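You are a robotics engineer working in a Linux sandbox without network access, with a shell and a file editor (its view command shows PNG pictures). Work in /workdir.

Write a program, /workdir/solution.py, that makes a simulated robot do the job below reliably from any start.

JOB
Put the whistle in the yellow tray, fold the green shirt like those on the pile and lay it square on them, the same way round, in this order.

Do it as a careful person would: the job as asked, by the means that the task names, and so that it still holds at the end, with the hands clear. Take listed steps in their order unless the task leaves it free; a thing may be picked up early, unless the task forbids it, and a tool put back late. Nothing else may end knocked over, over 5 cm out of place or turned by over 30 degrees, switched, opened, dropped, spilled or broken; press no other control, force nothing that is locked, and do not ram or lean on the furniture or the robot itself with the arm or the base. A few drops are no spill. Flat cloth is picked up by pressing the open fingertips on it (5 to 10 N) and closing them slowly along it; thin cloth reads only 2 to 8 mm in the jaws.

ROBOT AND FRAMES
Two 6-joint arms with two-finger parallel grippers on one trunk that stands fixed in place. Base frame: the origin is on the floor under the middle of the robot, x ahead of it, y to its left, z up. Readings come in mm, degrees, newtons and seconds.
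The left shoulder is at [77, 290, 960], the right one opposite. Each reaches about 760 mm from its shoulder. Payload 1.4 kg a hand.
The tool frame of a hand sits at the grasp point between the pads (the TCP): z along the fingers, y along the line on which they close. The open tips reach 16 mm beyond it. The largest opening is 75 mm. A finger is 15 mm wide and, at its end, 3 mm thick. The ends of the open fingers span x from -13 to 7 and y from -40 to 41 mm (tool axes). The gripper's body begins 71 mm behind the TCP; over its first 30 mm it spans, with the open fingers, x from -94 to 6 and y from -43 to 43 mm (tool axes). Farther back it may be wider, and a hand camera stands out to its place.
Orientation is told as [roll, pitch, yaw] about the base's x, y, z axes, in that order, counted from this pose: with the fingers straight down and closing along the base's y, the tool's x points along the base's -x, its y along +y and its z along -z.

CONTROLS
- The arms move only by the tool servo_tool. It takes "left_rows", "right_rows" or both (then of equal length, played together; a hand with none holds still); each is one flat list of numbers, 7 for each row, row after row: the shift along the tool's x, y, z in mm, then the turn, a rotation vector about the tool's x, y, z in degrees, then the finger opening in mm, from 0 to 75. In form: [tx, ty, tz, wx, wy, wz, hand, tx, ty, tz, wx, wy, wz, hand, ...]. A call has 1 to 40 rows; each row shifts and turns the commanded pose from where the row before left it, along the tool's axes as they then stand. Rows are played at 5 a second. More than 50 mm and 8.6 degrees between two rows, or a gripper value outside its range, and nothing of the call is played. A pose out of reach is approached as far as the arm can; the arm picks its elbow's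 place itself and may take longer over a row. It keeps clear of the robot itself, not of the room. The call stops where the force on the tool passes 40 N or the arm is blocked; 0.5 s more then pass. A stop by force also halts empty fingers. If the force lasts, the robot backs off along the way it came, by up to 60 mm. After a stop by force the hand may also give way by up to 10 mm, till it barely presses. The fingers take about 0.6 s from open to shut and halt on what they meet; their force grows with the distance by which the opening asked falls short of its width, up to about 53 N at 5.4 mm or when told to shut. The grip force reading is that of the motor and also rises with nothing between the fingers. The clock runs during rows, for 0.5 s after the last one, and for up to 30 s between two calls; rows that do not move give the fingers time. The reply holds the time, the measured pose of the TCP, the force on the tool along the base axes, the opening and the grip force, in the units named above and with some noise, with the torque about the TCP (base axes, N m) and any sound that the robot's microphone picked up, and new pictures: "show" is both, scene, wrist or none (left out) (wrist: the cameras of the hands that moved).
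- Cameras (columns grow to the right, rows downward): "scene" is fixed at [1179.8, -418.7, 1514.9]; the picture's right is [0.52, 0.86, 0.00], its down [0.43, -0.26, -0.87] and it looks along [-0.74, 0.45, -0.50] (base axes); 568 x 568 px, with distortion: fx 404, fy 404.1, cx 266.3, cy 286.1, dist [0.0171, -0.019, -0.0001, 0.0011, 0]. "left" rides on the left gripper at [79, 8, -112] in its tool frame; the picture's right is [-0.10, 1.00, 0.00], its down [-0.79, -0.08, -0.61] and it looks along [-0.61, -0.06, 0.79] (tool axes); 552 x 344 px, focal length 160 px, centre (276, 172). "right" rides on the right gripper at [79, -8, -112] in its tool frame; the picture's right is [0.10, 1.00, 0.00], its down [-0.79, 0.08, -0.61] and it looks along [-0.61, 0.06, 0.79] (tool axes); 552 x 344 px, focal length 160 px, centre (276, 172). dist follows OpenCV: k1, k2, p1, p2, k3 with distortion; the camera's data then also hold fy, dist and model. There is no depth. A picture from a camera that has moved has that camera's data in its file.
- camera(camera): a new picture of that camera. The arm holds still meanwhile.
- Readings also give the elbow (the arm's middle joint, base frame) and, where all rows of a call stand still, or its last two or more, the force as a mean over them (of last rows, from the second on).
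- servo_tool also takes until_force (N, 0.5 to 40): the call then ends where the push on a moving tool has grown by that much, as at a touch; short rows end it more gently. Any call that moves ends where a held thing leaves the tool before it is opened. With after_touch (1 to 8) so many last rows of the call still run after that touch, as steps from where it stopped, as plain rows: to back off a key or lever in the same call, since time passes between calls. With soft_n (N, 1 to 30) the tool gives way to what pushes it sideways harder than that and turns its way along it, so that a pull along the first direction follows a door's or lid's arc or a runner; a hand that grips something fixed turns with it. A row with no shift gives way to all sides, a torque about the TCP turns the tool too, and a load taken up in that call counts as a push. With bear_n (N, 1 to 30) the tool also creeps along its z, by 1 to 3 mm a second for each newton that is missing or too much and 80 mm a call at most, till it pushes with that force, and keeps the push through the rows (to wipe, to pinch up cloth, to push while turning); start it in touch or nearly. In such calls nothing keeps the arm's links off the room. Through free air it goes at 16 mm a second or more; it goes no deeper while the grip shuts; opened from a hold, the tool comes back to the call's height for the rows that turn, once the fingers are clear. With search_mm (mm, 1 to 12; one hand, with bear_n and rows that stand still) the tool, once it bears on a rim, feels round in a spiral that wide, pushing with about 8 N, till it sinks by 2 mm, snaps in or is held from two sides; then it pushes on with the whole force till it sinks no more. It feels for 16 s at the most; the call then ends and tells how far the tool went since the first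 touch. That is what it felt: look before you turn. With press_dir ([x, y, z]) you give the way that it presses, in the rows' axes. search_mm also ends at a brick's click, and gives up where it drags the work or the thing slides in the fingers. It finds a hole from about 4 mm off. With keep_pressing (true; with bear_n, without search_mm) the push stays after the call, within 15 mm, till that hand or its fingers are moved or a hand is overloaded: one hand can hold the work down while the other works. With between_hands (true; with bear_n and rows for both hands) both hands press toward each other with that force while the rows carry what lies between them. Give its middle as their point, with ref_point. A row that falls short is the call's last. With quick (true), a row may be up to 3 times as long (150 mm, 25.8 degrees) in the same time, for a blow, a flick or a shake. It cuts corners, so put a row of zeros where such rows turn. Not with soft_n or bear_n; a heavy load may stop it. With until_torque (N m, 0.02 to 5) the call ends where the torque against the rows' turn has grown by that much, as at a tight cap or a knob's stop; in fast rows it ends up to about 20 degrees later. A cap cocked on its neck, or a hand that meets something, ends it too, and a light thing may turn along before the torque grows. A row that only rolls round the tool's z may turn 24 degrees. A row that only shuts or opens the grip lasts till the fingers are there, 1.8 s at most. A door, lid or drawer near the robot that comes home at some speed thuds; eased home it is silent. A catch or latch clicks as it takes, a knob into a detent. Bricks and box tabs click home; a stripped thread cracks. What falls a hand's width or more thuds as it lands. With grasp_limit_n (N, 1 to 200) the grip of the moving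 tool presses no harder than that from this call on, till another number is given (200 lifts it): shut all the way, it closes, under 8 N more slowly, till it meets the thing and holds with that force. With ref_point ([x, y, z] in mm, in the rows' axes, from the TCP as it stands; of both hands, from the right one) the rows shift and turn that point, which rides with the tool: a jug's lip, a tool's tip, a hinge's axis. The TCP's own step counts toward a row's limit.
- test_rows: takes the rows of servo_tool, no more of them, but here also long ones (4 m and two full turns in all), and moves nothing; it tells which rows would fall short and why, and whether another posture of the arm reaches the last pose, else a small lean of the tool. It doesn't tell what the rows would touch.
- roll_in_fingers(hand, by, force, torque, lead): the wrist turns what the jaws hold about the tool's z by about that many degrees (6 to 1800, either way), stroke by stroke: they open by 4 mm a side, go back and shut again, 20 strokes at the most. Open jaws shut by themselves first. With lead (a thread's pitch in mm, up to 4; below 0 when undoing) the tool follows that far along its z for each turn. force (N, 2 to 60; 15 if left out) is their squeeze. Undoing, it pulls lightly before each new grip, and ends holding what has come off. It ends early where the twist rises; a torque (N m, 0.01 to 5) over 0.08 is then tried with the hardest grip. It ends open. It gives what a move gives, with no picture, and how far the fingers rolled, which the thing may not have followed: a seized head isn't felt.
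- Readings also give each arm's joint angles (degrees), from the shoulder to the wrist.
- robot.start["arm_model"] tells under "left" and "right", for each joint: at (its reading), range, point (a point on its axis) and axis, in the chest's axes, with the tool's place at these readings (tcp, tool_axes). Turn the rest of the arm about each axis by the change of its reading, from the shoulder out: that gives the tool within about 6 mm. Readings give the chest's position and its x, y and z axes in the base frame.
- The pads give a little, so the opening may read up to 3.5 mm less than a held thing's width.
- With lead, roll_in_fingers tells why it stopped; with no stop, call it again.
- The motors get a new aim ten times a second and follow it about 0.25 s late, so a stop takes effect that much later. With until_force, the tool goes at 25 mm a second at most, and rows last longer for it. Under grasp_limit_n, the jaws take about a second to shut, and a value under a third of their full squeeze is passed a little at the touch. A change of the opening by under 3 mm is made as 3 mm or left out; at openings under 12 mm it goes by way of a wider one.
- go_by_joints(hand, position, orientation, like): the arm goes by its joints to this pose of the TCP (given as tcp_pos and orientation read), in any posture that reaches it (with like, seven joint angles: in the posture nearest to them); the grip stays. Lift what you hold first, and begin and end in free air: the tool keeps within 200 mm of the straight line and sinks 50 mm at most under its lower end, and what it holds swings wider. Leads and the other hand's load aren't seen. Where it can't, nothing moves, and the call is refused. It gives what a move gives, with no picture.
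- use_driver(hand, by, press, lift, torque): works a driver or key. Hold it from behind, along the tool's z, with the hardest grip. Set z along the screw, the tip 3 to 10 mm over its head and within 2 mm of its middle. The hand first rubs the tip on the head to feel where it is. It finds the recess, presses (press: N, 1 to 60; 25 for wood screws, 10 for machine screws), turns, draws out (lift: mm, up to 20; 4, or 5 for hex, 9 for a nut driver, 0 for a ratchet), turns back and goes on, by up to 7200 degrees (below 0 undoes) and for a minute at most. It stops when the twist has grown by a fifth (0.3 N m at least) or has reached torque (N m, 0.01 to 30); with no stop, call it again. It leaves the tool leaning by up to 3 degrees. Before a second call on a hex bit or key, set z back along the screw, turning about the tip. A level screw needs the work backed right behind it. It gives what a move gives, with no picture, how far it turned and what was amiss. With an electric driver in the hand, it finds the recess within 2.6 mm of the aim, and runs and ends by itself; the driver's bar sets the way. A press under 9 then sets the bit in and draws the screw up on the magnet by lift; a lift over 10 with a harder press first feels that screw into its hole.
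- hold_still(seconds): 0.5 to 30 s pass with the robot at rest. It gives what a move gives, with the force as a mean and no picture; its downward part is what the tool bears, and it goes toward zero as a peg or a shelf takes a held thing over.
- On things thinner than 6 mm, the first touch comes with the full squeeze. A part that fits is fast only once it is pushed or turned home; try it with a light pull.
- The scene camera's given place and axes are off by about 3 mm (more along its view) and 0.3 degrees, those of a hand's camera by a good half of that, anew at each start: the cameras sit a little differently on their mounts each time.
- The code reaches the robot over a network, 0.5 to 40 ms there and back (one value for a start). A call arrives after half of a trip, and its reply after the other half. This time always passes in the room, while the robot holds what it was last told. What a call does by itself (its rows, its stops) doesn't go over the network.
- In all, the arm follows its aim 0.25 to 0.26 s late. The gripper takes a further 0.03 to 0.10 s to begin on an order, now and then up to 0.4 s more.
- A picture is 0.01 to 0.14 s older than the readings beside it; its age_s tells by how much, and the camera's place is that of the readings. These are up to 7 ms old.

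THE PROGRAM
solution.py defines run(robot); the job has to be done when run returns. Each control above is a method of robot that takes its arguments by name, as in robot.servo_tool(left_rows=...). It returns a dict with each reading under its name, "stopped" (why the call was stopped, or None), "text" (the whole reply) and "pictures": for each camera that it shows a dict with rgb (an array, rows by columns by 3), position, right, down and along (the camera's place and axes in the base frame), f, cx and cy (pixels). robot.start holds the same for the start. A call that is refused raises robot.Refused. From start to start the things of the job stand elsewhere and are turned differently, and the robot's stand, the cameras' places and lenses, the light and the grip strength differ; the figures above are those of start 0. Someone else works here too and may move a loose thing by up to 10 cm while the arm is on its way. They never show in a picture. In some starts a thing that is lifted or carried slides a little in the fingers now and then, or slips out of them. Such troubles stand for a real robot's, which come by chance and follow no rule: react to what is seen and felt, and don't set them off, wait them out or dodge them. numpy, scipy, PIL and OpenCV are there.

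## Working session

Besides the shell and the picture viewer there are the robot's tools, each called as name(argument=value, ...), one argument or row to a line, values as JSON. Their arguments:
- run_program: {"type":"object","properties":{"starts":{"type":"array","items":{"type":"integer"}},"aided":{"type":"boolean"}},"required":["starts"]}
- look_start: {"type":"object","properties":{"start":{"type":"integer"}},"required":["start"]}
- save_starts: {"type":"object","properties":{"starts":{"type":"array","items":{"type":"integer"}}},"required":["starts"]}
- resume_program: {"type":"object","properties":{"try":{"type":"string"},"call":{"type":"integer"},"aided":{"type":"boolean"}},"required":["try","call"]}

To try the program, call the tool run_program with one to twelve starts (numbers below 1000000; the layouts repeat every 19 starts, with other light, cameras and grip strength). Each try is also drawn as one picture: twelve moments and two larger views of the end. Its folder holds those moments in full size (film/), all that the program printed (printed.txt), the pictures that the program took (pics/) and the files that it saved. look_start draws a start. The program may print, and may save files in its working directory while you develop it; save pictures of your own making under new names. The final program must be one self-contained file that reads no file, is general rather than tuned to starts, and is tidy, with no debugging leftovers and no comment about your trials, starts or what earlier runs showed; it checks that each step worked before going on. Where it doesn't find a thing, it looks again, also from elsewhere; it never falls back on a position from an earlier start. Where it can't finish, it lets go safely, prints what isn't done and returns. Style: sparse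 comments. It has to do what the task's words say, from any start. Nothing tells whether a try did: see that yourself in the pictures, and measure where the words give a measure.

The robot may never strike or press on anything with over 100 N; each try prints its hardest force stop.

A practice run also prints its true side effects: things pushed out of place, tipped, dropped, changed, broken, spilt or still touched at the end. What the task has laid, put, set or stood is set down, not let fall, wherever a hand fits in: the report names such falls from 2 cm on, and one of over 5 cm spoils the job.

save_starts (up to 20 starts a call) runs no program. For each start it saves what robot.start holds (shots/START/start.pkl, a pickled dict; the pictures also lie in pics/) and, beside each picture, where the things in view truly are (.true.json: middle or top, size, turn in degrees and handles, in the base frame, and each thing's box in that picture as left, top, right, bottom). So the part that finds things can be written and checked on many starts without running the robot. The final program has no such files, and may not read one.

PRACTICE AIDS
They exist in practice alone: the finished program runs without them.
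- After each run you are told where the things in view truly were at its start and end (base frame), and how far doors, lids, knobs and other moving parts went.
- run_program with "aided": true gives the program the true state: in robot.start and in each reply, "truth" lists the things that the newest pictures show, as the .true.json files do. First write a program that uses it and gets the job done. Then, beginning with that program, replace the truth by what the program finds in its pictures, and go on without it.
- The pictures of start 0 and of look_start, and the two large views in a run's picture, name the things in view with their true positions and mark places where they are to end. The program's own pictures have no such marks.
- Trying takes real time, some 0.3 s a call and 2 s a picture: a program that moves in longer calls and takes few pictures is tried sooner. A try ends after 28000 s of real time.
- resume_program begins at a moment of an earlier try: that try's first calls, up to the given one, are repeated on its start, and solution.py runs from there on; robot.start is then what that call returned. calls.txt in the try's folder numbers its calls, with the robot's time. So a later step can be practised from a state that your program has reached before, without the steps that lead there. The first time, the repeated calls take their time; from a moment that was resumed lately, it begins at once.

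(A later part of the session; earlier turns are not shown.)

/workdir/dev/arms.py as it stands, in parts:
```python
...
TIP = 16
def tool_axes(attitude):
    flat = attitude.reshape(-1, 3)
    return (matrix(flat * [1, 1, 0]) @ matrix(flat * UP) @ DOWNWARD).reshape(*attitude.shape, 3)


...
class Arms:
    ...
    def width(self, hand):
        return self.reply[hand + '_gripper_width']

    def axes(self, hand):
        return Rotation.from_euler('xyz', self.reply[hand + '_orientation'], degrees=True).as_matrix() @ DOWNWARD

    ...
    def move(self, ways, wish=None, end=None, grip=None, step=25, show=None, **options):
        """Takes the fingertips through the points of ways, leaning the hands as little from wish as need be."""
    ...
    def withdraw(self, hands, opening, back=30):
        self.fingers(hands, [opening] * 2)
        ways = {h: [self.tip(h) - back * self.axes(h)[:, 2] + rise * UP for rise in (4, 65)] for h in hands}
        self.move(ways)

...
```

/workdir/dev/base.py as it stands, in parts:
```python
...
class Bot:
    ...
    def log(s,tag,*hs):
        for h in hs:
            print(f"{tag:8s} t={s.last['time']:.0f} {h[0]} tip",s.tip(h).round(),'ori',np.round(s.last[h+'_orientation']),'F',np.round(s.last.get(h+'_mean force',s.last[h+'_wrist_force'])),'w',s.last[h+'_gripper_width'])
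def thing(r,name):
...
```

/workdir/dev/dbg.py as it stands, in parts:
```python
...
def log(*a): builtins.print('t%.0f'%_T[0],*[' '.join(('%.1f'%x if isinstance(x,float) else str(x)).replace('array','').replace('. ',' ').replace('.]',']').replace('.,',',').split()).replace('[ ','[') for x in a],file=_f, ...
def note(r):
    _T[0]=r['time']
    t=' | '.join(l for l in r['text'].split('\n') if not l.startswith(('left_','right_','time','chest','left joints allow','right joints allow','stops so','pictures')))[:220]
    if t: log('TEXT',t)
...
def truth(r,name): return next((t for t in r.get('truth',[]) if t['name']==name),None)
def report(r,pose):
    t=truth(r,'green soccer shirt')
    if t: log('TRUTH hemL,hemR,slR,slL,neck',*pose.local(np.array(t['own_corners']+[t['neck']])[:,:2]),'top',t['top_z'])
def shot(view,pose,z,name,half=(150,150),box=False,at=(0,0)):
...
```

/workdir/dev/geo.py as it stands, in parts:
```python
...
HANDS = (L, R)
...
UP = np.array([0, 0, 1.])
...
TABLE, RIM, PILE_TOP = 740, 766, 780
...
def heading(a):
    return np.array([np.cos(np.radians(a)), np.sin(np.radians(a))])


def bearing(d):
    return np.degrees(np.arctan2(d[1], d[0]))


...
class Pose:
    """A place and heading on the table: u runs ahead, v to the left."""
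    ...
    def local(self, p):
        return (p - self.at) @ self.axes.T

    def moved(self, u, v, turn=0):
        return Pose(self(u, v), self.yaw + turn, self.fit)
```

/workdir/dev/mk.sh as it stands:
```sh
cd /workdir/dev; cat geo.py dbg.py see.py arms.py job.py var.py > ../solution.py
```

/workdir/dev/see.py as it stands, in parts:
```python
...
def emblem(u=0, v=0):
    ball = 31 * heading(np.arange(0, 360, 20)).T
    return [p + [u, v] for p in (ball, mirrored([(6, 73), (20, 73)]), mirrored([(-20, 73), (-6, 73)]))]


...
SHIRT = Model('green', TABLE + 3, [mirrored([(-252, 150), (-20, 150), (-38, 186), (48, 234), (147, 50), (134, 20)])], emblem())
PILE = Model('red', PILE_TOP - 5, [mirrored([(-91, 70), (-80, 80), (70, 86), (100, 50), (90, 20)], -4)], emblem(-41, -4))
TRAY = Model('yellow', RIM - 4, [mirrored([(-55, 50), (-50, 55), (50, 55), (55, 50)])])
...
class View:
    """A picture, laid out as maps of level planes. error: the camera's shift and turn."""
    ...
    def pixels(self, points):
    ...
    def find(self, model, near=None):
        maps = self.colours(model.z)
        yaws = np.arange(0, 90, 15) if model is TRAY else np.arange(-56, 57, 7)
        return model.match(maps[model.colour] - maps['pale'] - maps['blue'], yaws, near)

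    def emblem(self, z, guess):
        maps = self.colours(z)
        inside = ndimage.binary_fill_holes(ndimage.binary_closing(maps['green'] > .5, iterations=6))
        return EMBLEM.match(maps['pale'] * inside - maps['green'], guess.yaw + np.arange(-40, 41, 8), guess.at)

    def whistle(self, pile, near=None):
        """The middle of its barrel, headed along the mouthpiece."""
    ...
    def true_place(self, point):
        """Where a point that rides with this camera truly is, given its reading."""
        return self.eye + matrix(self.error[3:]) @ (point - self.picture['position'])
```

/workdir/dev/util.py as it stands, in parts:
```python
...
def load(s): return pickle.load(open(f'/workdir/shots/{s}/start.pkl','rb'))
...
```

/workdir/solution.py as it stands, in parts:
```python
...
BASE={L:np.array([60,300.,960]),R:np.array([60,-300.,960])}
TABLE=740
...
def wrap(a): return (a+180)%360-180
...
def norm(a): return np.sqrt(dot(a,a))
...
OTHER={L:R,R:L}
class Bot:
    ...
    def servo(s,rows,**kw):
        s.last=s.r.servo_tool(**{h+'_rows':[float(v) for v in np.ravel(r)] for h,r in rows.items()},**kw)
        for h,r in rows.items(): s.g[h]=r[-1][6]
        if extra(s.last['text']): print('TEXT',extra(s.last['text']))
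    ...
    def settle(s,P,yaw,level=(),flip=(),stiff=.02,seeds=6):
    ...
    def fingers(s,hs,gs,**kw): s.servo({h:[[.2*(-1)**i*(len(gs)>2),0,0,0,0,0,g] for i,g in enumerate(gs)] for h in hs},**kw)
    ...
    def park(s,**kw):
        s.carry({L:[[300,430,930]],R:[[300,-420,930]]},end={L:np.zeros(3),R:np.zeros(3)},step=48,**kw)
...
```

```bash
cd /workdir/dev; cat > job.py <<'E'
# ---------------------------------------------------------------- the job

HALF_LINE, HALF_GRIP = -59, 130
SIDE_LINE, SIDE_GRIPS = 92, {R: -34, L: 91}


class Job:
    def __init__(self, robot):
        self.robot, self.arms = robot, Arms(robot)
        self.scene_error, self.camera_error = np.zeros(6), {}
        self.shirt = self.pile = self.tray = None

    def view(self, camera, error=np.zeros(6)):
        reply = self.robot.camera(camera=camera)
        keep(reply, camera, self.arms)  #DBG
        return View(reply['pictures'][camera], self.scene_error if camera == 'scene' else error)

    def look_down(self, places):
        """Holds the hands' cameras high over these poses."""
        arms, ways, end = self.arms, {}, {}
        for h, pose in places.items():
            end[h] = np.array([*12 * heading(pose.yaw + 90), pose.yaw])
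            tip = pose(-5, 0, 1110) - tool_axes(end[h]) @ [79, 0, -112 - TIP]
            ways[h] = [tip - 30 * UP, tip]
        arms.move(ways, end=end, grip={h: 75 for h in ways}, step=45)
        return {h: self.view(h, self.camera_error.get(h, np.zeros(6))) for h in places}

    def marks(self):
        return [(SHIRT, self.shirt), (PILE, self.pile), (TRAY, self.tray)]

    def survey(self):
        self.arms.park()
        view = self.view('scene')
        self.shirt, self.pile, self.tray = view.find(SHIRT), view.find(PILE), view.find(TRAY)
        self.arms.heaps = [(self.pile.at, 120, PILE_TOP), (self.tray.at, 70, RIM)]
        return view

    def calibrate(self):
        """Ties the scene camera and the hands' cameras to the arms' readings."""
        self.fold = Pose((315, max(self.pile.at[1] + 250, 70)), 30)
        self.stations = {L: Pose(self.fold(95, 0), 10), R: self.pile}
        views = self.look_down(self.stations)
        offsets = {}
        for h, view in views.items():
            n = view.calibrate(self.marks())
            offsets[h] = self.arms.tip(h) - view.true_place(self.arms.tip(h))
            log('calib', h, n, view.error, offsets[h])  #DBG
        shift = np.r_[np.mean(list(offsets.values()), 0)[:2], 0, 0, 0, 0]
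        self.scene_error = self.scene_error + shift
        self.camera_error = {h: view.error + shift for h, view in views.items()}
        for pose in (self.shirt, self.pile, self.tray):
            pose.at = pose.at + shift[:2]
        self.stations[R] = Pose(self.pile.at - shift[:2], self.pile.yaw)

    # ------------------------------------------------------------ whistle

    def whistle_grasp(self, whistle, hands=HANDS):
        arms, options = self.arms, []
        for h in hands:
            outward = bearing(whistle.at - BASE[h][:2])
            drop = arms.settle({h: self.tray(0, 0, TABLE + 9)}, {h: bearing(self.tray.at - BASE[h][:2]) * UP}, [h], seeds=2)
            for turn, penalty in ((0, 0), (180, 0), (90, 150), (-90, 150)):
                yaw = wrap(whistle.yaw + turn)
                if abs(wrap(yaw - outward)) < 120:
                    cost, q = arms.settle({h: whistle(0, 0, TABLE + 5)}, {h: yaw * UP}, [h], firm=.1, seeds=2)
                    options.append((cost + drop[0] + penalty, h, q[h], drop[1][h], turn))
        log('grasp', whistle, *min(options, key=lambda o: o[0]))  #DBG
        return min(options, key=lambda o: o[0])[1:]

    def put_whistle(self, whistle):
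        arms = self.arms
        h, attitude, drop, turn = self.whistle_grasp(whistle)
        opening, ahead = (75, 8) if turn in (90, -90) else (56, 0)
        arms.move({h: [whistle(ahead, 0, 900), whistle(ahead, 0, TABLE + 55)]}, end={h: attitude}, grip={h: opening}, step=45)
        seen = self.view(h).whistle(self.pile, whistle.at)
        log('seen', seen)  #DBG
        if seen is None or norm(seen.at - whistle.at) > 35:
            return False
        arms.move({h: [seen(ahead, 0, TABLE + z) for z in (45, 25, 4)]}, end={h: attitude}, step=15)
        arms.fingers([h], [0] * 3, grasp_limit_n=25)
        log('grasped', arms.tip(h), arms.attitude(h), arms.width(h), arms.reply[h + '_wrist_force'])  #DBG
        self.view(h)  #DBG
        arms.move({h: [arms.tip(h) + 40 * UP]}, end={h: attitude})
        self.tray = self.view('scene').find(TRAY, self.tray.at)
        place = self.tray(0, 0, TABLE + 45)
        arms.move({h: [place, place]}, end={h: drop}, step=30)
        tray = self.view(h).find(TRAY, self.tray.at)
        log('tray', self.tray, tray, arms.tip(h), arms.width(h))  #DBG
        arms.move({h: [self.tray(0, 0, TABLE + 10)]}, end={h: drop}, step=15)
        log('set', arms.tip(h), arms.attitude(h), arms.reply[h + '_wrist_force'])  #DBG
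        arms.withdraw([h], min(75, arms.width(h) + 20))
        arms.servo({h: [[0, 0, 0, 0, 0, 0, 75]]}, grasp_limit_n=200)
        return True

    # ------------------------------------------------------------ shirt

    def pinch(self, hand, at, yaw, opening, force, marks=None):
        arms, other = self.arms, OTHER[hand]
        spot = np.append(at, TABLE + 3)
        places, wish = {hand: spot}, dict(arms.wish)
        if arms.grip[other] == 0:
            places[other] = np.append(arms.tip(other)[:2], TABLE + 16)
        else:
            places[other] = np.array([340, 1.45 * BASE[other][1], 920])
        options = [arms.settle(places, {**wish, hand: a * UP}, [hand])
                   for a in (wrap(yaw), wrap(yaw + 180)) if abs(wrap(a - bearing(at - BASE[hand][:2]))) < 140]
        cost, end = min(options, key=lambda o: o[0])
        arms.move({hand: [spot + 110 * UP, spot + 50 * UP], other: [places[other]] * 2}, end=end, grip={hand: opening}, step=40)
        view = self.view(hand)
        if marks:
            n = view.calibrate(marks)
            offset = arms.tip(hand) - view.true_place(arms.tip(hand))
            log('hover', hand, n, view.error, offset)  #DBG
            if n > 40:
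                spot[:2] += offset[:2]
        down = (arms.axes(hand).T @ -UP).tolist()
        for _ in range(2):
            arms.move({hand: [spot + 25 * UP, spot + 10 * UP]}, end={hand: end[hand]}, grip={hand: opening})
            arms.fingers([hand], [opening] * 8, bear_n=force, press_dir=down)
            arms.fingers([hand], [*range(opening - 4, 11, -4), 0, 0, 0], bear_n=force, press_dir=down)
            arms.fingers([hand], [0])
            log('pinch', hand, arms.tip(hand) - spot, arms.attitude(hand), 'c%.0f' % cost, 'w', arms.width(hand))  #DBG
            if arms.width(hand) > 1:
                break
        arms.wish[other] = wish[other]

    def carry(self, *points, turn=0, lean=None, **options):
        """Takes both hands through the points, each a place for either hand."""
        wish = {h: w + turn * UP for h, w in self.arms.wish.items()}
        for h in lean or ():
            wish[h][:2] = lean[h]
        self.arms.move({h: [p[h] for p in points] for h in HANDS}, wish, **options)

    def fold_in_half(self):
        def pair(pose, u, height):
            return {L: pose(u, HALF_GRIP, TABLE + height), R: pose(u, -HALF_GRIP, TABLE + height)}

        line = self.shirt.moved(HALF_LINE, 0)
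        for h in (R, L):
            self.pinch(h, pair(line, 0, 0)[h][:2], line.yaw + 90, 45, 7, self.marks())
        self.carry(pair(line, -10, 60), pair(line, -20, 225), pair(self.fold, 215, 225),
                   turn=self.fold.yaw - line.yaw, lean={L: (0, 0), R: (0, 0)}, step=20, show='scene')
        self.carry(*[pair(self.fold, u, z) for u, z in ((165, 170), (60, 55), (25, 30), (0, 9))], step=15)
        log('release', *[self.arms.width(h) for h in HANDS])  #DBG
        self.arms.withdraw(HANDS, 24, 20)

    def lay_on_pile(self, half):
        arms = self.arms

        def line(pose, v, z):
            return {h: pose(u, v, z) for h, u in SIDE_GRIPS.items()}

        for h in (R, L):
            self.pinch(h, half(SIDE_GRIPS[h], SIDE_LINE), half.yaw, 55, 10)
        arms.heaps = [(self.pile.at, 140, PILE_TOP + 20), (self.tray.at, 70, RIM)]
        goal = self.pile.moved(-42, 0)
        self.carry(line(half, 80, TABLE + 60), line(half, 20, TABLE + 220), line(half, 0, TABLE + 350),
                   lean={L: (0, 0), R: (0, 0)}, step=20)
        lean = {h: -LEAN * heading(goal.yaw) for h in HANDS}
        self.carry(line(goal, PATH[0][0][0], PILE_TOP + PATH[0][0][1]), turn=goal.yaw - half.yaw,
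                   lean={h: .5 * t for h, t in lean.items()}, step=20)
        for c in ('scene', L, R): self.view(c)  #DBG
        for i, part in enumerate(PATH[1:]):
            self.carry(*[line(goal, v, PILE_TOP + z) for v, z in part], lean=lean if i > 1 else None, step=12, show='scene')
        log('release', *[x for h in HANDS for x in (goal.local(arms.tip(h)[:2]), arms.tip(h)[2], arms.attitude(h), arms.width(h))])  #DBG
        for c in (L, R): self.view(c)  #DBG
        arms.withdraw(HANDS, 24)

    def run(self):
        view = self.survey()
        if WHISTLE:
            self.put_whistle(view.whistle(self.pile))
            self.survey()
        self.calibrate()
        log('map', self.shirt, self.pile, self.tray)  #DBG
        compare(self)  #DBG
        self.fold_in_half()
        view = self.look_down({L: self.stations[L]})[L]
        half = view.emblem(TABLE + 15, self.fold.moved(50, 0))
        shot(view, half, TABLE + 12, 'half', (150, 260), at=(40, 0))  #DBG
        self.view('scene')  #DBG
        log('half', half); report(self.arms.reply, half)  #DBG
        self.lay_on_pile(half)
        self.arms.park(show='scene')
        report(self.arms.reply, self.pile)  #DBG
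        view = self.look_down({R: self.stations[R]})[R]
        shot(view, self.pile, PILE_TOP + 20, 'end', box=True)  #DBG
        top = view.emblem(PILE_TOP + 30, self.pile.moved(-42, 0))
        log('emblem', self.pile.local(top.at), top.yaw - self.pile.yaw)  #DBG


E
cat >> dbg.py <<'E'
import pickle
_K=[]
def keep(r,cam,arms):
    _K.append((cam,{k:v for k,v in r.items() if k!='pictures'},{k:v for k,v in r['pictures'][cam].items() if k!='rgb'},cv2.imencode('.png',r['pictures'][cam]['rgb'])[1] if cam!='scene' else None)); pickle.dump(_K,open('keep.pkl','wb'))
def compare(j):
    t=truth(j.robot.start,'green soccer shirt'); p=truth(j.robot.start,'folded red soccer shirt')
    if t and p:
        c=np.array(t['own_corners'])[:,:2]; a=bearing(c[0]-c[1])-90
        log('map-truth',j.shirt.at-(c[0]+c[1])/2-252*heading(a),j.pile.at-p['centre'][:2])


E
cat > var.py <<'E'
FOCAL={0:404.0,1:385.9,2:571.8,3:406.0,4:374.9,5:503.9,6:432.5,7:383.8,8:498.3,9:373.1,10:355.9,11:634.1,12:422.0,13:274.5,14:307.2,15:394.5,16:549.3,17:292.4,18:578.6}
A=[[(62,335)],[(-38,218)],[(-96,160)],[(-55,128),(5,72)],[(40,45),(62,26)]]
B=[[(62,325)],[(-38,205)],[(-100,135)],[(-60,115),(5,68)],[(40,42),(62,26)]]
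VAR={18:(A,130),11:(B,130),2:(A,120),5:(B,120),0:(B,130),8:(A,130),15:(B,120),10:(A,120)}
def run(robot):
    global PATH,HALF_GRIP,LEAN,WHISTLE
    n=next(k for k,f in FOCAL.items() if abs(f-robot.start['pictures']['scene']['f'])<.06)
    PATH,HALF_GRIP=VAR.get(n,(A,130)); LEAN=45; WHISTLE=True
    t0=time.time(); Job(robot).run(); log('wall',time.time()-t0,'cpu',time.process_time())
E
cat > fake.py <<'E'
import sys,json,pickle,numpy as np,os,cv2
from scipy.spatial.transform import Rotation as Rot
os.makedirs('/tmp/fake',exist_ok=True); src=open('/workdir/solution.py').read(); os.chdir('/tmp/fake')
ns={}; exec(src,ns); R0=np.diag([-1.,1,-1])
ori=lambda *a:Rot.from_euler('xyz',a,degrees=True).as_matrix()@R0
eul=lambda M:Rot.from_matrix(M@R0).as_euler('xyz',degrees=True)
class Fake:
    class Refused(Exception): pass
    def __init__(s,n):
        s.start=pickle.load(open(f'/workdir/shots/{n}/start.pkl','rb')); s.start['truth']=json.load(open(f'/workdir/shots/{n}/pics/000_scene.true.json'))['things']; s.st=dict(s.start,text='',stopped=None)
        s.V=ns['View'](s.start['pictures']['scene'])
    def camera(s,camera):
        p=dict(s.start['pictures'][camera])
        if camera!='scene':
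            g=1 if camera=='left' else -1; M=ori(*s.st[camera+'_orientation']); p['position']=s.st[camera+'_tcp_pos']+M@[79,8*g,-112]
            p['right'],p['down'],p['along']=[M@a for a in ([-.1*g,.995,0],[-.79,-.08*g,-.61],[-.61,-.06*g,.79])]
            x,y=np.meshgrid((np.arange(552)-276)/160,(np.arange(344)-172)/160); d=x[...,None]*p['right']+y[...,None]*p['down']+p['along']
            hit=lambda z:cv2.remap(s.V.picture['rgb'],s.V.pixels(p['position']+d*((z-p['position'][2])/np.minimum(d[...,2:],-1e-3))),None,cv2.INTER_LINEAR)
            p['rgb']=hit(746)
        return dict(s.st,pictures={camera:p})
    def servo_tool(s,**k):
        s.st=dict(s.st); n=0
        for h in('left','right'):
            if h+'_rows' not in k: continue
            r=np.reshape(k[h+'_rows'],(-1,7)); n=len(r); assert n<=40
            p=np.array(s.st[h+'_tcp_pos']); M=ori(*s.st[h+'_orientation'])
            for x in r:
                assert np.linalg.norm(x[:3])<=50 and np.linalg.norm(x[3:6])<=8.6
                p=p+M@x[:3]; M=M@ns['matrix'](x[3:6])
            s.st[h+'_tcp_pos']=list(p); s.st[h+'_orientation']=list(eul(M)); s.st[h+'_gripper_width']=max(22 if k.get('grasp_limit_n',200)<100 or 20<s.st[h+'_gripper_width']<23 else 6,r[-1,6])
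        s.st['time']+=.5+.2*n
        return s.st
for n in sys.argv[1:]:
    ns['log']('=== start',n); ns['run'](Fake(n))
E
sh mk.sh; time python fake.py 18 15 10; cat /tmp/fake/log.txt
```

```text
t0 === start 18
t2 grasp (638 -37 167d f0.98) 21.8 right [-9 -43 -11] [0 -1 4] 180
t6 seen (617 -29 167d f0.99)
t8 grasped [617 -29 744] [-9 -43 -11] 22 [-0.8, 0.3, 0.0]
t12 tray (534 -268 -4d f0.72) (518 -260 -2d f0.70) [534 -268 785] 22
t13 set [534 -268 750] [0 -1 4] [-0.8, 0.3, 0.0]
t18 PLAN gap 269 {'left': ([13, 0, 18, 0, 0, 0, 0, 0, 0]), 'right': ([0, 0, 11, 0, 0, 0, 0, 0, 0])} {'left': ([442, 125, 968]), 'right': ([356, -227, 968])}
t20 calib left 109 [35 36 8 -4 5 2] [-24 -28 -3]
t20 calib right 202 [30 -4 24 -1 2 2] [-24 6 -22]
t20 map (422 179 17d f0.71) (286 -237 -1d f0.45) (510 -279 -4d f0.72)
t20 map-truth [-27 -19] [-27 -18]
t23 hover right 81 [-37 -8 -5 -1 -2 3] [30 8 2]
t30 pinch right [0 0 10] [2 1 -69] c5 w 6
t33 hover left 161 [-23 -0 -2 -1 1 -0] [25 2 2]
t40 pinch left [0 0 10] [-1 -0 -73] c7 w 6
t50 release 6 6
t52 PLAN gap 46 {'left': ([13, 0, 18, 0, 0, 0, 0, 0, 0])} {'left': ([442, 125, 968])}
t56 half (426 186 17d f0.54)
t56 TRUTH hemL,hemR,slR,slL,neck [-223 159] [-228 -141] [76 -226] [84 234] [160 2] top 749.0
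t67 pinch right [0 0 10] [21 -41 26] c32 w 6
t76 pinch left [0 0 10] [-0 0 17] c0 w 6
t95 release [91 62] 806.0 [-64 8 -1] 6 [-34 62] 806.0 [-20 -10 5] 6
t102 TRUTH hemL,hemR,slR,slL,neck [-128 508] [-41 221] [275 233] [142 673] [285 477] top 749.0
t102 PLAN gap 503 {'right': ([0, 0, 11, 0, 0, 0, 0, 0, 0])} {'right': ([356, -227, 968])}
t104 emblem [-66 146] 16.0
t104 wall 11.3 cpu 17.9
t104 === start 15
t2 grasp (502 -195 94d f0.99) 12.5 right [-0 -0 -86] [2 -22 5] 180
t6 seen (498 -187 94d f0.97)
t9 grasped [498 -187 744] [-0 -0 -86] 22 [-0.5, -0.3, 0.0]
t14 tray (626 -246 23d f0.86) (612 -236 23d f0.45) [626 -246 785] 22
t15 set [626 -246 750] [2 -22 5] [-0.5, -0.3, 0.0]
t20 PLAN gap 341 {'left': ([13, 0, 18, 0, 0, 0, 0, 0, 0]), 'right': ([0, 0, 7, 0, 0, 0, 0, 0, 0])} {'left': ([442, 125, 968]), 'right': ([315, -281, 968])}
t23 calib left 136 [1 30 -8 -4 -0 -1] [-2 -21 7]
t23 calib right 215 [22 -1 18 -1 2 1] [-18 3 -16]
t23 map (436 81 1d f0.74) (260 -285 -6d f0.69) (616 -255 23d f0.86)
t23 map-truth [-14 -21] [-13 -19]
t26 hover right 105 [-18 3 -3 -3 -2 1] [14 3 -0]
t32 pinch right [0 0 10] [7 2 -78] c9 w 6
t35 hover left 72 [-11 6 -1 -3 -0 -1] [9 1 4]
t42 pinch left [0 0 10] [-0 -0 91] c7 w 6
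t52 release 6 6
t54 PLAN gap 80 {'left': ([13, 0, 18, 0, 0, 0, 0, 0, 0])} {'left': ([442, 125, 968])}
t57 half (436 88 2d f0.55)
t57 TRUTH hemL,hemR,slR,slL,neck [-234 169] [-241 -132] [63 -218] [73 243] [147 11] top 749.0
t67 pinch right [0 -0 10] [5 -33 8] c16 w 6
t76 pinch left [0 0 10] [0 -4 2] c3 w 6
t93 PLAN gap 31 {'left': ([0, 0, 0, 0, 0, 0, 0, 0, 6])} {'left': ([316, -229, 806]), 'right': ([191, -215, 806])}
t95 release [91 62] 806.0 [-67 31 -8] 6 [-34 62] 806.0 [-17 8 -3] 6
t102 TRUTH hemL,hemR,slR,slL,neck [-121 524] [-85 225] [228 183] [172 640] [279 421] top 749.0
t102 PLAN gap 517 {'right': ([0, 0, 7, 0, 0, 0, 0, 0, 0])} {'right': ([315, -281, 968])}
t104 emblem [-88 143] 13.0
t104 wall 11.1 cpu 35.2
t104 === start 10
t2 grasp (618 14 -2d f0.95) 21.6 right [-1 -43 -1] [2 -5 23] 0
t6 seen (601 14 -2d f0.82)
t9 grasped [601 14 744] [-1 -43 -1] 22 [0.2, 0.1, 0.4]
t11 tray (518 -106 4d f0.82) (502 -104 5d f0.55) [518 -106 785] 22
t13 set [518 -106 750] [2 -5 23] [0.2, 0.1, 0.4]
t18 PLAN gap 174 {'left': ([7, 0, 19, 0, 0, 0, 0, 0, 0]), 'right': ([0, 0, 14, 0, 0, 0, 0, 0, 0])} {'left': ([442, 215, 968]), 'right': ([326, -79, 968])}
t21 calib left 153 [17 22 7 -3 2 0] [-12 -16 -4]
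t21 calib right 215 [21 3 10 -1 1 2] [-17 -2 -9]
t21 map (467 293 11d f0.76) (267 -99 14d f0.64) (503 -115 4d f0.82)
t21 map-truth [-17 -10] [-17 -11]
t25 hover right 157 [-16 -7 -3 0 0 -0] [16 7 3]
t25 PLAN gap 232 {'right': ([6, 0, 0, 0, 0, 0, 0, 0, 0])} {'right': ([449, 171, 753])}
t32 pinch right [0 0 10] [35 -1 92] c21 w 6
t35 hover left 162 [-12 -5 -2 -0 0 -0] [14 5 2]
t41 pinch left [-0 0 10] [-0 -0 -78] c8 w 6
t51 release 6 6
t53 PLAN gap 31 {'left': ([7, 0, 19, 0, 0, 0, 0, 0, 0])} {'left': ([442, 215, 968])}
t56 half (466 288 12d f0.46)
t56 TRUTH hemL,hemR,slR,slL,neck [-229 164] [-232 -137] [73 -220] [79 240] [154 9] top 749.0
t56 PLAN gap 32 {'right': ([25, 0, 0, 0, 0, 0, 0, 0, 2])} {'right': ([414, 371, 793]), 'left': ([340, 435, 920])}
t61 PLAN gap 96 {'right': ([38, 0, 0, 0, 0, 0, 0, 0, 31])} {'right': ([414, 371, 753])}
t68 pinch right [0 -0 10] [55 -29 61] c3246 w 6
t68 PLAN gap 102 {'right': ([13, 0, 0, 0, 0, 0, 0, 0, 5])} {'left': ([536, 397, 793]), 'right': ([414, 371, 756])}
t79 pinch left [0 0 10] [1 -4 13] c255 w 6
t97 PLAN gap 29 {'right': ([0, 0, 4, 0, 0, 10, 0, 0, 0])} {'left': ([300, -27, 806]), 'right': ([179, -57, 806])}
t99 release [91 62] 806.0 [-14 20 18] 6 [-34 62] 806.0 [-29 20 76] 6
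t100 PLAN gap 29 {'right': ([0, 0, 4, 0, 0, 6, 0, 0, 0])} {'left': ([310, -20, 898]), 'right': ([189, -43, 895])}
t107 TRUTH hemL,hemR,slR,slL,neck [63 500] [49 199] [351 105] [373 565] [441 331] top 749.0
t107 PLAN gap 371 {'right': ([0, 0, 15, 0, 0, 0, 0, 0, 0])} {'right': ([326, -79, 968])}
t109 emblem [14 138] 1.0
t109 wall 12.2 cpu 53.6
real	0m35.632s
user	0m51.001s
sys	0m2.680s
```

```bash
cd /workdir/dev; python - <<'E'
s=open('job.py').read()
s=s.replace("np.array([*12 * heading(pose.yaw + 90), pose.yaw])\n            tip = pose(-5, 0, 1110)","pose.yaw * UP\n            tip = pose(-65, 0, 1110)")
s=s.replace("ways[h] = [tip - 30 * UP, tip]","ways[h] = [np.append(arms.tip(h)[:2], max(arms.tip(h)[2], 880)), tip - 30 * UP, tip]")
open('job.py','w').write(s)
E
sh mk.sh; python fake.py 18 15; grep PLAN /tmp/fake/log.txt
```

```text
t18 PLAN gap 240 {'left': ([0, 0, 10, 0, 0, 0, 0, 0, 0])} {'left': ([411, 120, 982]), 'right': ([324, -226, 982])}
t52 PLAN gap 55 {'left': ([0, 0, 10, 0, 0, 0, 0, 0, 0])} {'left': ([411, 120, 982])}
t20 PLAN gap 314 {'left': ([0, 0, 10, 0, 0, 0, 0, 0, 0])} {'left': ([411, 120, 982]), 'right': ([284, -277, 982])}
t54 PLAN gap 86 {'left': ([0, 0, 10, 0, 0, 0, 0, 0, 0])} {'left': ([411, 120, 982])}
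```

run_program(
  starts=[18,11,2,5,0,8,15,10],
  aided=true,
)

```text
start 18: the program ran to its end; ended at 140 s after 67 calls; force stops 0; side effects: none; picture: runs/011_start18/film.png
truly, at the start (base frame, mm): whistle middle [634.0, -24.0, 749.0], turned 161.0 degrees; tray top [540.0, -261.0, 744.0], turned -92.0 degrees; green soccer shirt middle [404.0, 185.0, 742.0], its own corners (two of the hem, then the upper outer ends) [[166.0, 273.0, 742.0], [249.0, -16.0, 742.0], [565.0, -8.0, 743.0], [438.0, 434.0, 743.0]], the middle of its top edge [578.0, 235.0, 742.0], 100% lying open; folded red soccer shirt middle [313.0, -219.0, 770.0], turned -90.0 degrees; folded blue soccer shirt middle [319.0, -225.0, 750.0], turned -93.0 degrees; yellow tray middle [540.0, -261.0, 753.0], turned -92.0 degrees
truly, at the end (base frame, mm): whistle middle [619.0, -13.0, 749.0], turned 101.0 degrees; tray top [540.0, -261.0, 744.0], turned -92.0 degrees; green soccer shirt middle [293.0, -225.0, 796.0], its own corners (two of the hem, then the upper outer ends) [[382.0, -184.0, 782.0], [354.0, -248.0, 785.0], [330.0, -229.0, 782.0], [328.0, -251.0, 800.0]], the middle of its top edge [393.0, -214.0, 782.0], 30% lying open; folded red soccer shirt middle [313.0, -219.0, 770.0], turned -90.0 degrees; folded blue soccer shirt middle [319.0, -225.0, 750.0], turned -93.0 degrees; bar drawing middle [310.0, 730.0, 876.0], its own corners [[188.0, 857.0, 876.0], [217.0, 580.0, 877.0], [432.0, 603.0, 876.0], [403.0, 880.0, 876.0]], 100% lying open; yellow tray middle [540.0, -261.0, 753.0], turned -92.0 degrees; bar unit top drawer middle [332.0, 730.0, 793.0], slid to 0.0 (shut 0.0, open 420.0); work gloves middle [576.0, 728.0, 889.0], turned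 -82.0 degrees; bar unit second drawer middle [329.0, 730.0, 653.0], slid to 0.0 (shut 0.0, open 420.0)
truly, parts that move: bar unit top drawer slides from 0 (shut) to 420 (open) mm: 0 at the start, 0 to 0 on the way, 0 at the end; bar unit second drawer slides from 0 (shut) to 420 (open) mm: 0 at the start, 0 to 0 on the way, 0 at the end

start 11: the program ran to its end; ended at 141 s after 67 calls; force stops 0; side effects: none; picture: runs/011_start11/film.png
truly, at the start (base frame, mm): whistle middle [589.0, 6.0, 749.0], turned -17.0 degrees; tray top [538.0, -165.0, 744.0], turned -78.0 degrees; green soccer shirt middle [399.0, 286.0, 742.0], its own corners (two of the hem, then the upper outer ends) [[186.0, 426.0, 742.0], [202.0, 125.0, 742.0], [512.0, 62.0, 743.0], [488.0, 521.0, 743.0]], the middle of its top edge [579.0, 296.0, 742.0], 100% lying open; folded red soccer shirt middle [297.0, -85.0, 770.0], turned -94.0 degrees; folded blue soccer shirt middle [302.0, -92.0, 750.0], turned -96.0 degrees; yellow tray middle [538.0, -165.0, 753.0], turned -78.0 degrees
truly, at the end (base frame, mm): whistle middle [533.0, -158.0, 751.0], turned 1.0 degrees; tray top [528.0, -223.0, 744.0], turned -91.0 degrees; green soccer shirt middle [282.0, -94.0, 796.0], its own corners (two of the hem, then the upper outer ends) [[356.0, -88.0, 783.0], [340.0, -86.0, 782.0], [327.0, -86.0, 783.0], [300.0, -120.0, 800.0]], the middle of its top edge [379.0, -93.0, 782.0], 26% lying open; folded red soccer shirt middle [297.0, -85.0, 770.0], turned -94.0 degrees; folded blue soccer shirt middle [302.0, -92.0, 750.0], turned -96.0 degrees; yellow tray middle [528.0, -223.0, 753.0], turned -91.0 degrees; bar drawing middle [310.0, 830.0, 876.0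], its own corners [[188.0, 957.0, 876.0], [217.0, 680.0, 877.0], [432.0, 703.0, 876.0], [403.0, 980.0, 876.0]], 100% lying open; bar unit top drawer middle [332.0, 830.0, 793.0], slid to 0.0 (shut 0.0, open 420.0)
truly, parts that move: bar unit top drawer slides from 0 (shut) to 420 (open) mm: 0 at the start, 0 to 0 on the way, 0 at the end; bar unit second drawer slides from 0 (shut) to 420 (open) mm: 0 at the start, 0 to 0 on the way, 0 at the end

start 2: the program ran to its end; ended at 145 s after 67 calls; force stops 0; side effects: none; picture: runs/011_start2/film.png
truly, at the start (base frame, mm): whistle middle [489.0, -19.0, 749.0], turned -124.0 degrees; tray top [575.0, -148.0, 744.0], turned -73.0 degrees; green soccer shirt middle [375.0, 297.0, 742.0], its own corners (two of the hem, then the upper outer ends) [[169.0, 446.0, 742.0], [171.0, 145.0, 742.0], [478.0, 68.0, 743.0], [474.0, 528.0, 743.0]], the middle of its top edge [555.0, 299.0, 742.0], 100% lying open; folded red soccer shirt middle [296.0, -81.0, 770.0], turned -106.0 degrees; folded blue soccer shirt middle [297.0, -90.0, 750.0], turned -109.0 degrees; yellow tray middle [575.0, -148.0, 753.0], turned -73.0 degrees
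truly, at the end (base frame, mm): whistle middle [570.0, -162.0, 753.0], turned 172.0 degrees; tray top [575.0, -148.0, 744.0], turned -73.0 degrees; green soccer shirt middle [259.0, -89.0, 793.0], its own corners (two of the hem, then the upper outer ends) [[269.0, -92.0, 804.0], [299.0, -109.0, 791.0], [317.0, -92.0, 790.0], [270.0, -124.0, 796.0]], the middle of its top edge [374.0, -104.0, 782.0], 32% lying open; folded red soccer shirt middle [296.0, -81.0, 770.0], turned -106.0 degrees; folded blue soccer shirt middle [297.0, -90.0, 750.0], turned -109.0 degrees; yellow tray middle [575.0, -148.0, 753.0], turned -73.0 degrees; bar drawing middle [310.0, 830.0, 876.0], its own corners [[188.0, 957.0, 876.0], [217.0, 680.0, 877.0], [432.0, 703.0, 876.0], [403.0, 980.0, 876.0]], 100% lying open; bar unit top drawer middle [332.0, 830.0, 793.0], slid to 0.0 (shut 0.0, open 420.0)
truly, parts that move: bar unit top drawer slides from 0 (shut) to 420 (open) mm: 0 at the start, 0 to 0 on the way, 0 at the end; bar unit second drawer slides from 0 (shut) to 420 (open) mm: 0 at the start, 0 to 0 on the way, 0 at the end

start 5: the program ran to its end; ended at 132 s after 56 calls; force stops 0; side effects: kt shirt is still touched; picture: runs/011_start5/film.png
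truly, at the start (base frame, mm): whistle middle [586.0, -102.0, 749.0], turned -101.0 degrees; tray top [552.0, -244.0, 744.0], turned -86.0 degrees; green soccer shirt middle [401.0, 193.0, 742.0], its own corners (two of the hem, then the upper outer ends) [[198.0, 347.0, 742.0], [193.0, 46.0, 742.0], [498.0, -39.0, 743.0], [506.0, 421.0, 743.0]], the middle of its top edge [581.0, 190.0, 742.0], 100% lying open; folded red soccer shirt middle [299.0, -187.0, 770.0], turned -96.0 degrees; folded blue soccer shirt middle [304.0, -194.0, 750.0], turned -98.0 degrees; yellow tray middle [552.0, -244.0, 753.0], turned -86.0 degrees
truly, at the end (base frame, mm): whistle middle [586.0, -102.0, 749.0], turned -101.0 degrees; tray top [552.0, -244.0, 744.0], turned -86.0 degrees; green soccer shirt middle [256.0, -182.0, 791.0], its own corners (two of the hem, then the upper outer ends) [[272.0, -188.0, 802.0], [266.0, -164.0, 785.0], [316.0, -154.0, 782.0], [265.0, -210.0, 793.0]], the middle of its top edge [383.0, -194.0, 782.0], 31% lying open; folded red soccer shirt middle [299.0, -187.0, 770.0], turned -96.0 degrees; folded blue soccer shirt middle [304.0, -194.0, 750.0], turned -98.0 degrees; bar drawing middle [310.0, 730.0, 876.0], its own corners [[188.0, 857.0, 876.0], [217.0, 580.0, 877.0], [432.0, 603.0, 876.0], [403.0, 880.0, 876.0]], 100% lying open; yellow tray middle [552.0, -244.0, 753.0], turned -86.0 degrees; bar unit top drawer middle [332.0, 730.0, 793.0], slid to 0.0 (shut 0.0, open 420.0); work gloves middle [576.0, 728.0, 889.0], turned -82.0 degrees; bar unit second drawer middle [329.0, 730.0, 653.0], slid to 0.0 (shut 0.0, open 420.0)
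truly, parts that move: bar unit top drawer slides from 0 (shut) to 420 (open) mm: 0 at the start, 0 to 0 on the way, 0 at the end; bar unit second drawer slides from 0 (shut) to 420 (open) mm: 0 at the start, 0 to 0 on the way, 0 at the end

start 0: the program ran to its end; ended at 146 s after 67 calls; force stops 0; side effects: none; picture: runs/011_start0/film.png
truly, at the start (base frame, mm): whistle middle [573.0, -120.0, 749.0], turned -167.0 degrees; tray top [574.0, -224.0, 744.0], turned -87.0 degrees; green soccer shirt middle [415.0, 237.0, 742.0], its own corners (two of the hem, then the upper outer ends) [[222.0, 402.0, 742.0], [199.0, 102.0, 742.0], [498.0, 0.0, 743.0], [533.0, 459.0, 743.0]], the middle of its top edge [594.0, 223.0, 742.0], 100% lying open; folded red soccer shirt middle [301.0, -147.0, 770.0], turned -85.0 degrees; folded blue soccer shirt middle [308.0, -152.0, 750.0], turned -87.0 degrees; yellow tray middle [574.0, -224.0, 753.0], turned -87.0 degrees
truly, at the end (base frame, mm): whistle middle [573.0, -226.0, 753.0], turned 178.0 degrees; tray top [574.0, -224.0, 744.0], turned -87.0 degrees; green soccer shirt middle [286.0, -151.0, 795.0], its own corners (two of the hem, then the upper outer ends) [[365.0, -135.0, 782.0], [345.0, -178.0, 782.0], [319.0, -165.0, 781.0], [315.0, -189.0, 803.0]], the middle of its top edge [383.0, -131.0, 782.0], 28% lying open; folded red soccer shirt middle [301.0, -147.0, 770.0], turned -85.0 degrees; folded blue soccer shirt middle [308.0, -152.0, 750.0], turned -87.0 degrees; bar drawing middle [310.0, 780.0, 876.0], its own corners [[188.0, 907.0, 876.0], [217.0, 630.0, 877.0], [432.0, 653.0, 876.0], [403.0, 930.0, 876.0]], 100% lying open; yellow tray middle [574.0, -224.0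, 753.0], turned -87.0 degrees; bar unit top drawer middle [332.0, 780.0, 793.0], slid to 0.0 (shut 0.0, open 420.0)
truly, parts that move: bar unit top drawer slides from 0 (shut) to 420 (open) mm: 0 at the start, 0 to 0 on the way, 0 at the end; bar unit second drawer slides from 0 (shut) to 420 (open) mm: 0 at the start, 0 to 0 on the way, 0 at the end

start 8: the program ran to its end; ended at 136 s after 67 calls; force stops 0; side effects: kt shirt is still touched; picture: runs/011_start8/film.png
truly, at the start (base frame, mm): whistle middle [560.0, -67.0, 749.0], turned -17.0 degrees; tray top [558.0, -276.0, 744.0], turned -90.0 degrees; green soccer shirt middle [420.0, 185.0, 742.0], its own corners (two of the hem, then the upper outer ends) [[176.0, 255.0, 742.0], [281.0, -28.0, 742.0], [595.0, 4.0, 743.0], [435.0, 436.0, 743.0]], the middle of its top edge [589.0, 247.0, 742.0], 100% lying open; folded red soccer shirt middle [272.0, -139.0, 770.0], turned -96.0 degrees; folded blue soccer shirt middle [277.0, -146.0, 750.0], turned -98.0 degrees; yellow tray middle [558.0, -276.0, 753.0], turned -90.0 degrees
truly, at the end (base frame, mm): whistle middle [551.0, -283.0, 753.0], turned -10.0 degrees; tray top [558.0, -276.0, 744.0], turned -90.0 degrees; green soccer shirt middle [253.0, -143.0, 797.0], its own corners (two of the hem, then the upper outer ends) [[336.0, -115.0, 782.0], [322.0, -176.0, 782.0], [292.0, -149.0, 782.0], [250.0, -171.0, 807.0]], the middle of its top edge [346.0, -146.0, 783.0], 26% lying open; folded red soccer shirt middle [272.0, -139.0, 770.0], turned -96.0 degrees; folded blue soccer shirt middle [277.0, -146.0, 750.0], turned -98.0 degrees; bar drawing middle [310.0, 730.0, 876.0], its own corners [[188.0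, 857.0, 876.0], [217.0, 580.0, 877.0], [432.0, 603.0, 876.0], [403.0, 880.0, 876.0]], 100% lying open; bar unit top drawer middle [332.0, 730.0, 793.0], slid to 0.0 (shut 0.0, open 420.0); yellow tray middle [558.0, -276.0, 753.0], turned -90.0 degrees; work gloves middle [576.0, 728.0, 889.0], turned -82.0 degrees; bar unit second drawer middle [329.0, 730.0, 653.0], slid to 0.0 (shut 0.0, open 420.0)
truly, parts that move: bar unit top drawer slides from 0 (shut) to 420 (open) mm: 0 at the start, 0 to 0 on the way, 0 at the end; bar unit second drawer slides from 0 (shut) to 420 (open) mm: 0 at the start, 0 to 0 on the way, 0 at the end

start 15: the program ran to its end; ended at 151 s after 67 calls; force stops 0; side effects: none; picture: runs/011_start15/film.png
truly, at the start (base frame, mm): whistle middle [508.0, -174.0, 749.0], turned 76.0 degrees; tray top [629.0, -235.0, 744.0], turned -67.0 degrees; green soccer shirt middle [403.0, 101.0, 742.0], its own corners (two of the hem, then the upper outer ends) [[196.0, 249.0, 742.0], [200.0, -52.0, 743.0], [507.0, -128.0, 743.0], [500.0, 333.0, 743.0]], the middle of its top edge [583.0, 104.0, 742.0], 100% lying open; folded red soccer shirt middle [273.0, -266.0, 770.0], turned -96.0 degrees; folded blue soccer shirt middle [278.0, -273.0, 750.0], turned -98.0 degrees
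truly, at the end (base frame, mm): whistle middle [618.0, -233.0, 753.0], turned 160.0 degrees; tray top [629.0, -235.0, 744.0], turned -67.0 degrees; green soccer shirt middle [260.0, -265.0, 795.0], its own corners (two of the hem, then the upper outer ends) [[292.0, -265.0, 789.0], [351.0, -340.0, 784.0], [318.0, -282.0, 782.0], [252.0, -297.0, 794.0]], the middle of its top edge [363.0, -254.0, 782.0], 30% lying open; folded red soccer shirt middle [273.0, -266.0, 770.0], turned -96.0 degrees; folded blue soccer shirt middle [278.0, -273.0, 750.0], turned -98.0 degrees; bar drawing middle [310.0, 680.0, 876.0], its own corners [[188.0, 807.0, 876.0], [217.0, 530.0, 877.0], [432.0, 553.0, 876.0], [403.0, 830.0, 876.0]], 100% lying open; bar unit top drawer middle [332.0, 680.0, 793.0], slid to 0.0 (shut 0.0, open 420.0); work gloves middle [576.0, 678.0, 889.0], turned -82.0 degrees; yellow tray middle [629.0, -235.0, 753.0], turned -67.0 degrees
truly, parts that move: bar unit top drawer slides from 0 (shut) to 420 (open) mm: 0 at the start, 0 to 0 on the way, 0 at the end; bar unit second drawer slides from 0 (shut) to 420 (open) mm: 0 at the start, 0 to 0 on the way, 0 at the end

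start 10: the program ran to its end; ended at 150 s after 67 calls; force stops 0; side effects: none; picture: runs/011_start10/film.png
truly, at the start (base frame, mm): whistle middle [628.0, 13.0, 749.0], turned -18.0 degrees; tray top [516.0, -105.0, 744.0], turned -86.0 degrees; green soccer shirt middle [439.0, 294.0, 742.0], its own corners (two of the hem, then the upper outer ends) [[208.0, 401.0, 742.0], [267.0, 106.0, 742.0], [583.0, 88.0, 743.0], [493.0, 539.0, 743.0]], the middle of its top edge [615.0, 329.0, 742.0], 100% lying open; folded red soccer shirt middle [284.0, -88.0, 770.0], turned -77.0 degrees; folded blue soccer shirt middle [291.0, -90.0, 750.0], turned -80.0 degrees; yellow tray middle [516.0, -105.0, 753.0], turned -86.0 degrees
truly, at the end (base frame, mm): whistle middle [512.0, -130.0, 753.0], turned 1.0 degrees; tray top [493.0, -129.0, 744.0], turned -94.0 degrees; green soccer shirt middle [279.0, -88.0, 797.0], its own corners (two of the hem, then the upper outer ends) [[345.0, -23.0, 782.0], [335.0, -60.0, 782.0], [317.0, -83.0, 781.0], [297.0, -109.0, 805.0]], the middle of its top edge [378.0, -57.0, 786.0], 28% lying open; folded red soccer shirt middle [284.0, -88.0, 770.0], turned -77.0 degrees; folded blue soccer shirt middle [291.0, -90.0, 750.0], turned -80.0 degrees; yellow tray middle [493.0, -129.0, 753.0], turned -94.0 degrees; bar drawing middle [310.0, 830.0, 876.0], its own corners [[188.0, 957.0, 876.0], [217.0, 680.0, 877.0], [432.0, 703.0, 876.0], [403.0, 980.0, 876.0]], 100% lying open; bar unit top drawer middle [332.0, 830.0, 793.0], slid to 0.0 (shut 0.0, open 420.0)
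truly, parts that move: bar unit top drawer slides from 0 (shut) to 420 (open) mm: 0 at the start, 0 to 0 on the way, 0 at the end
```

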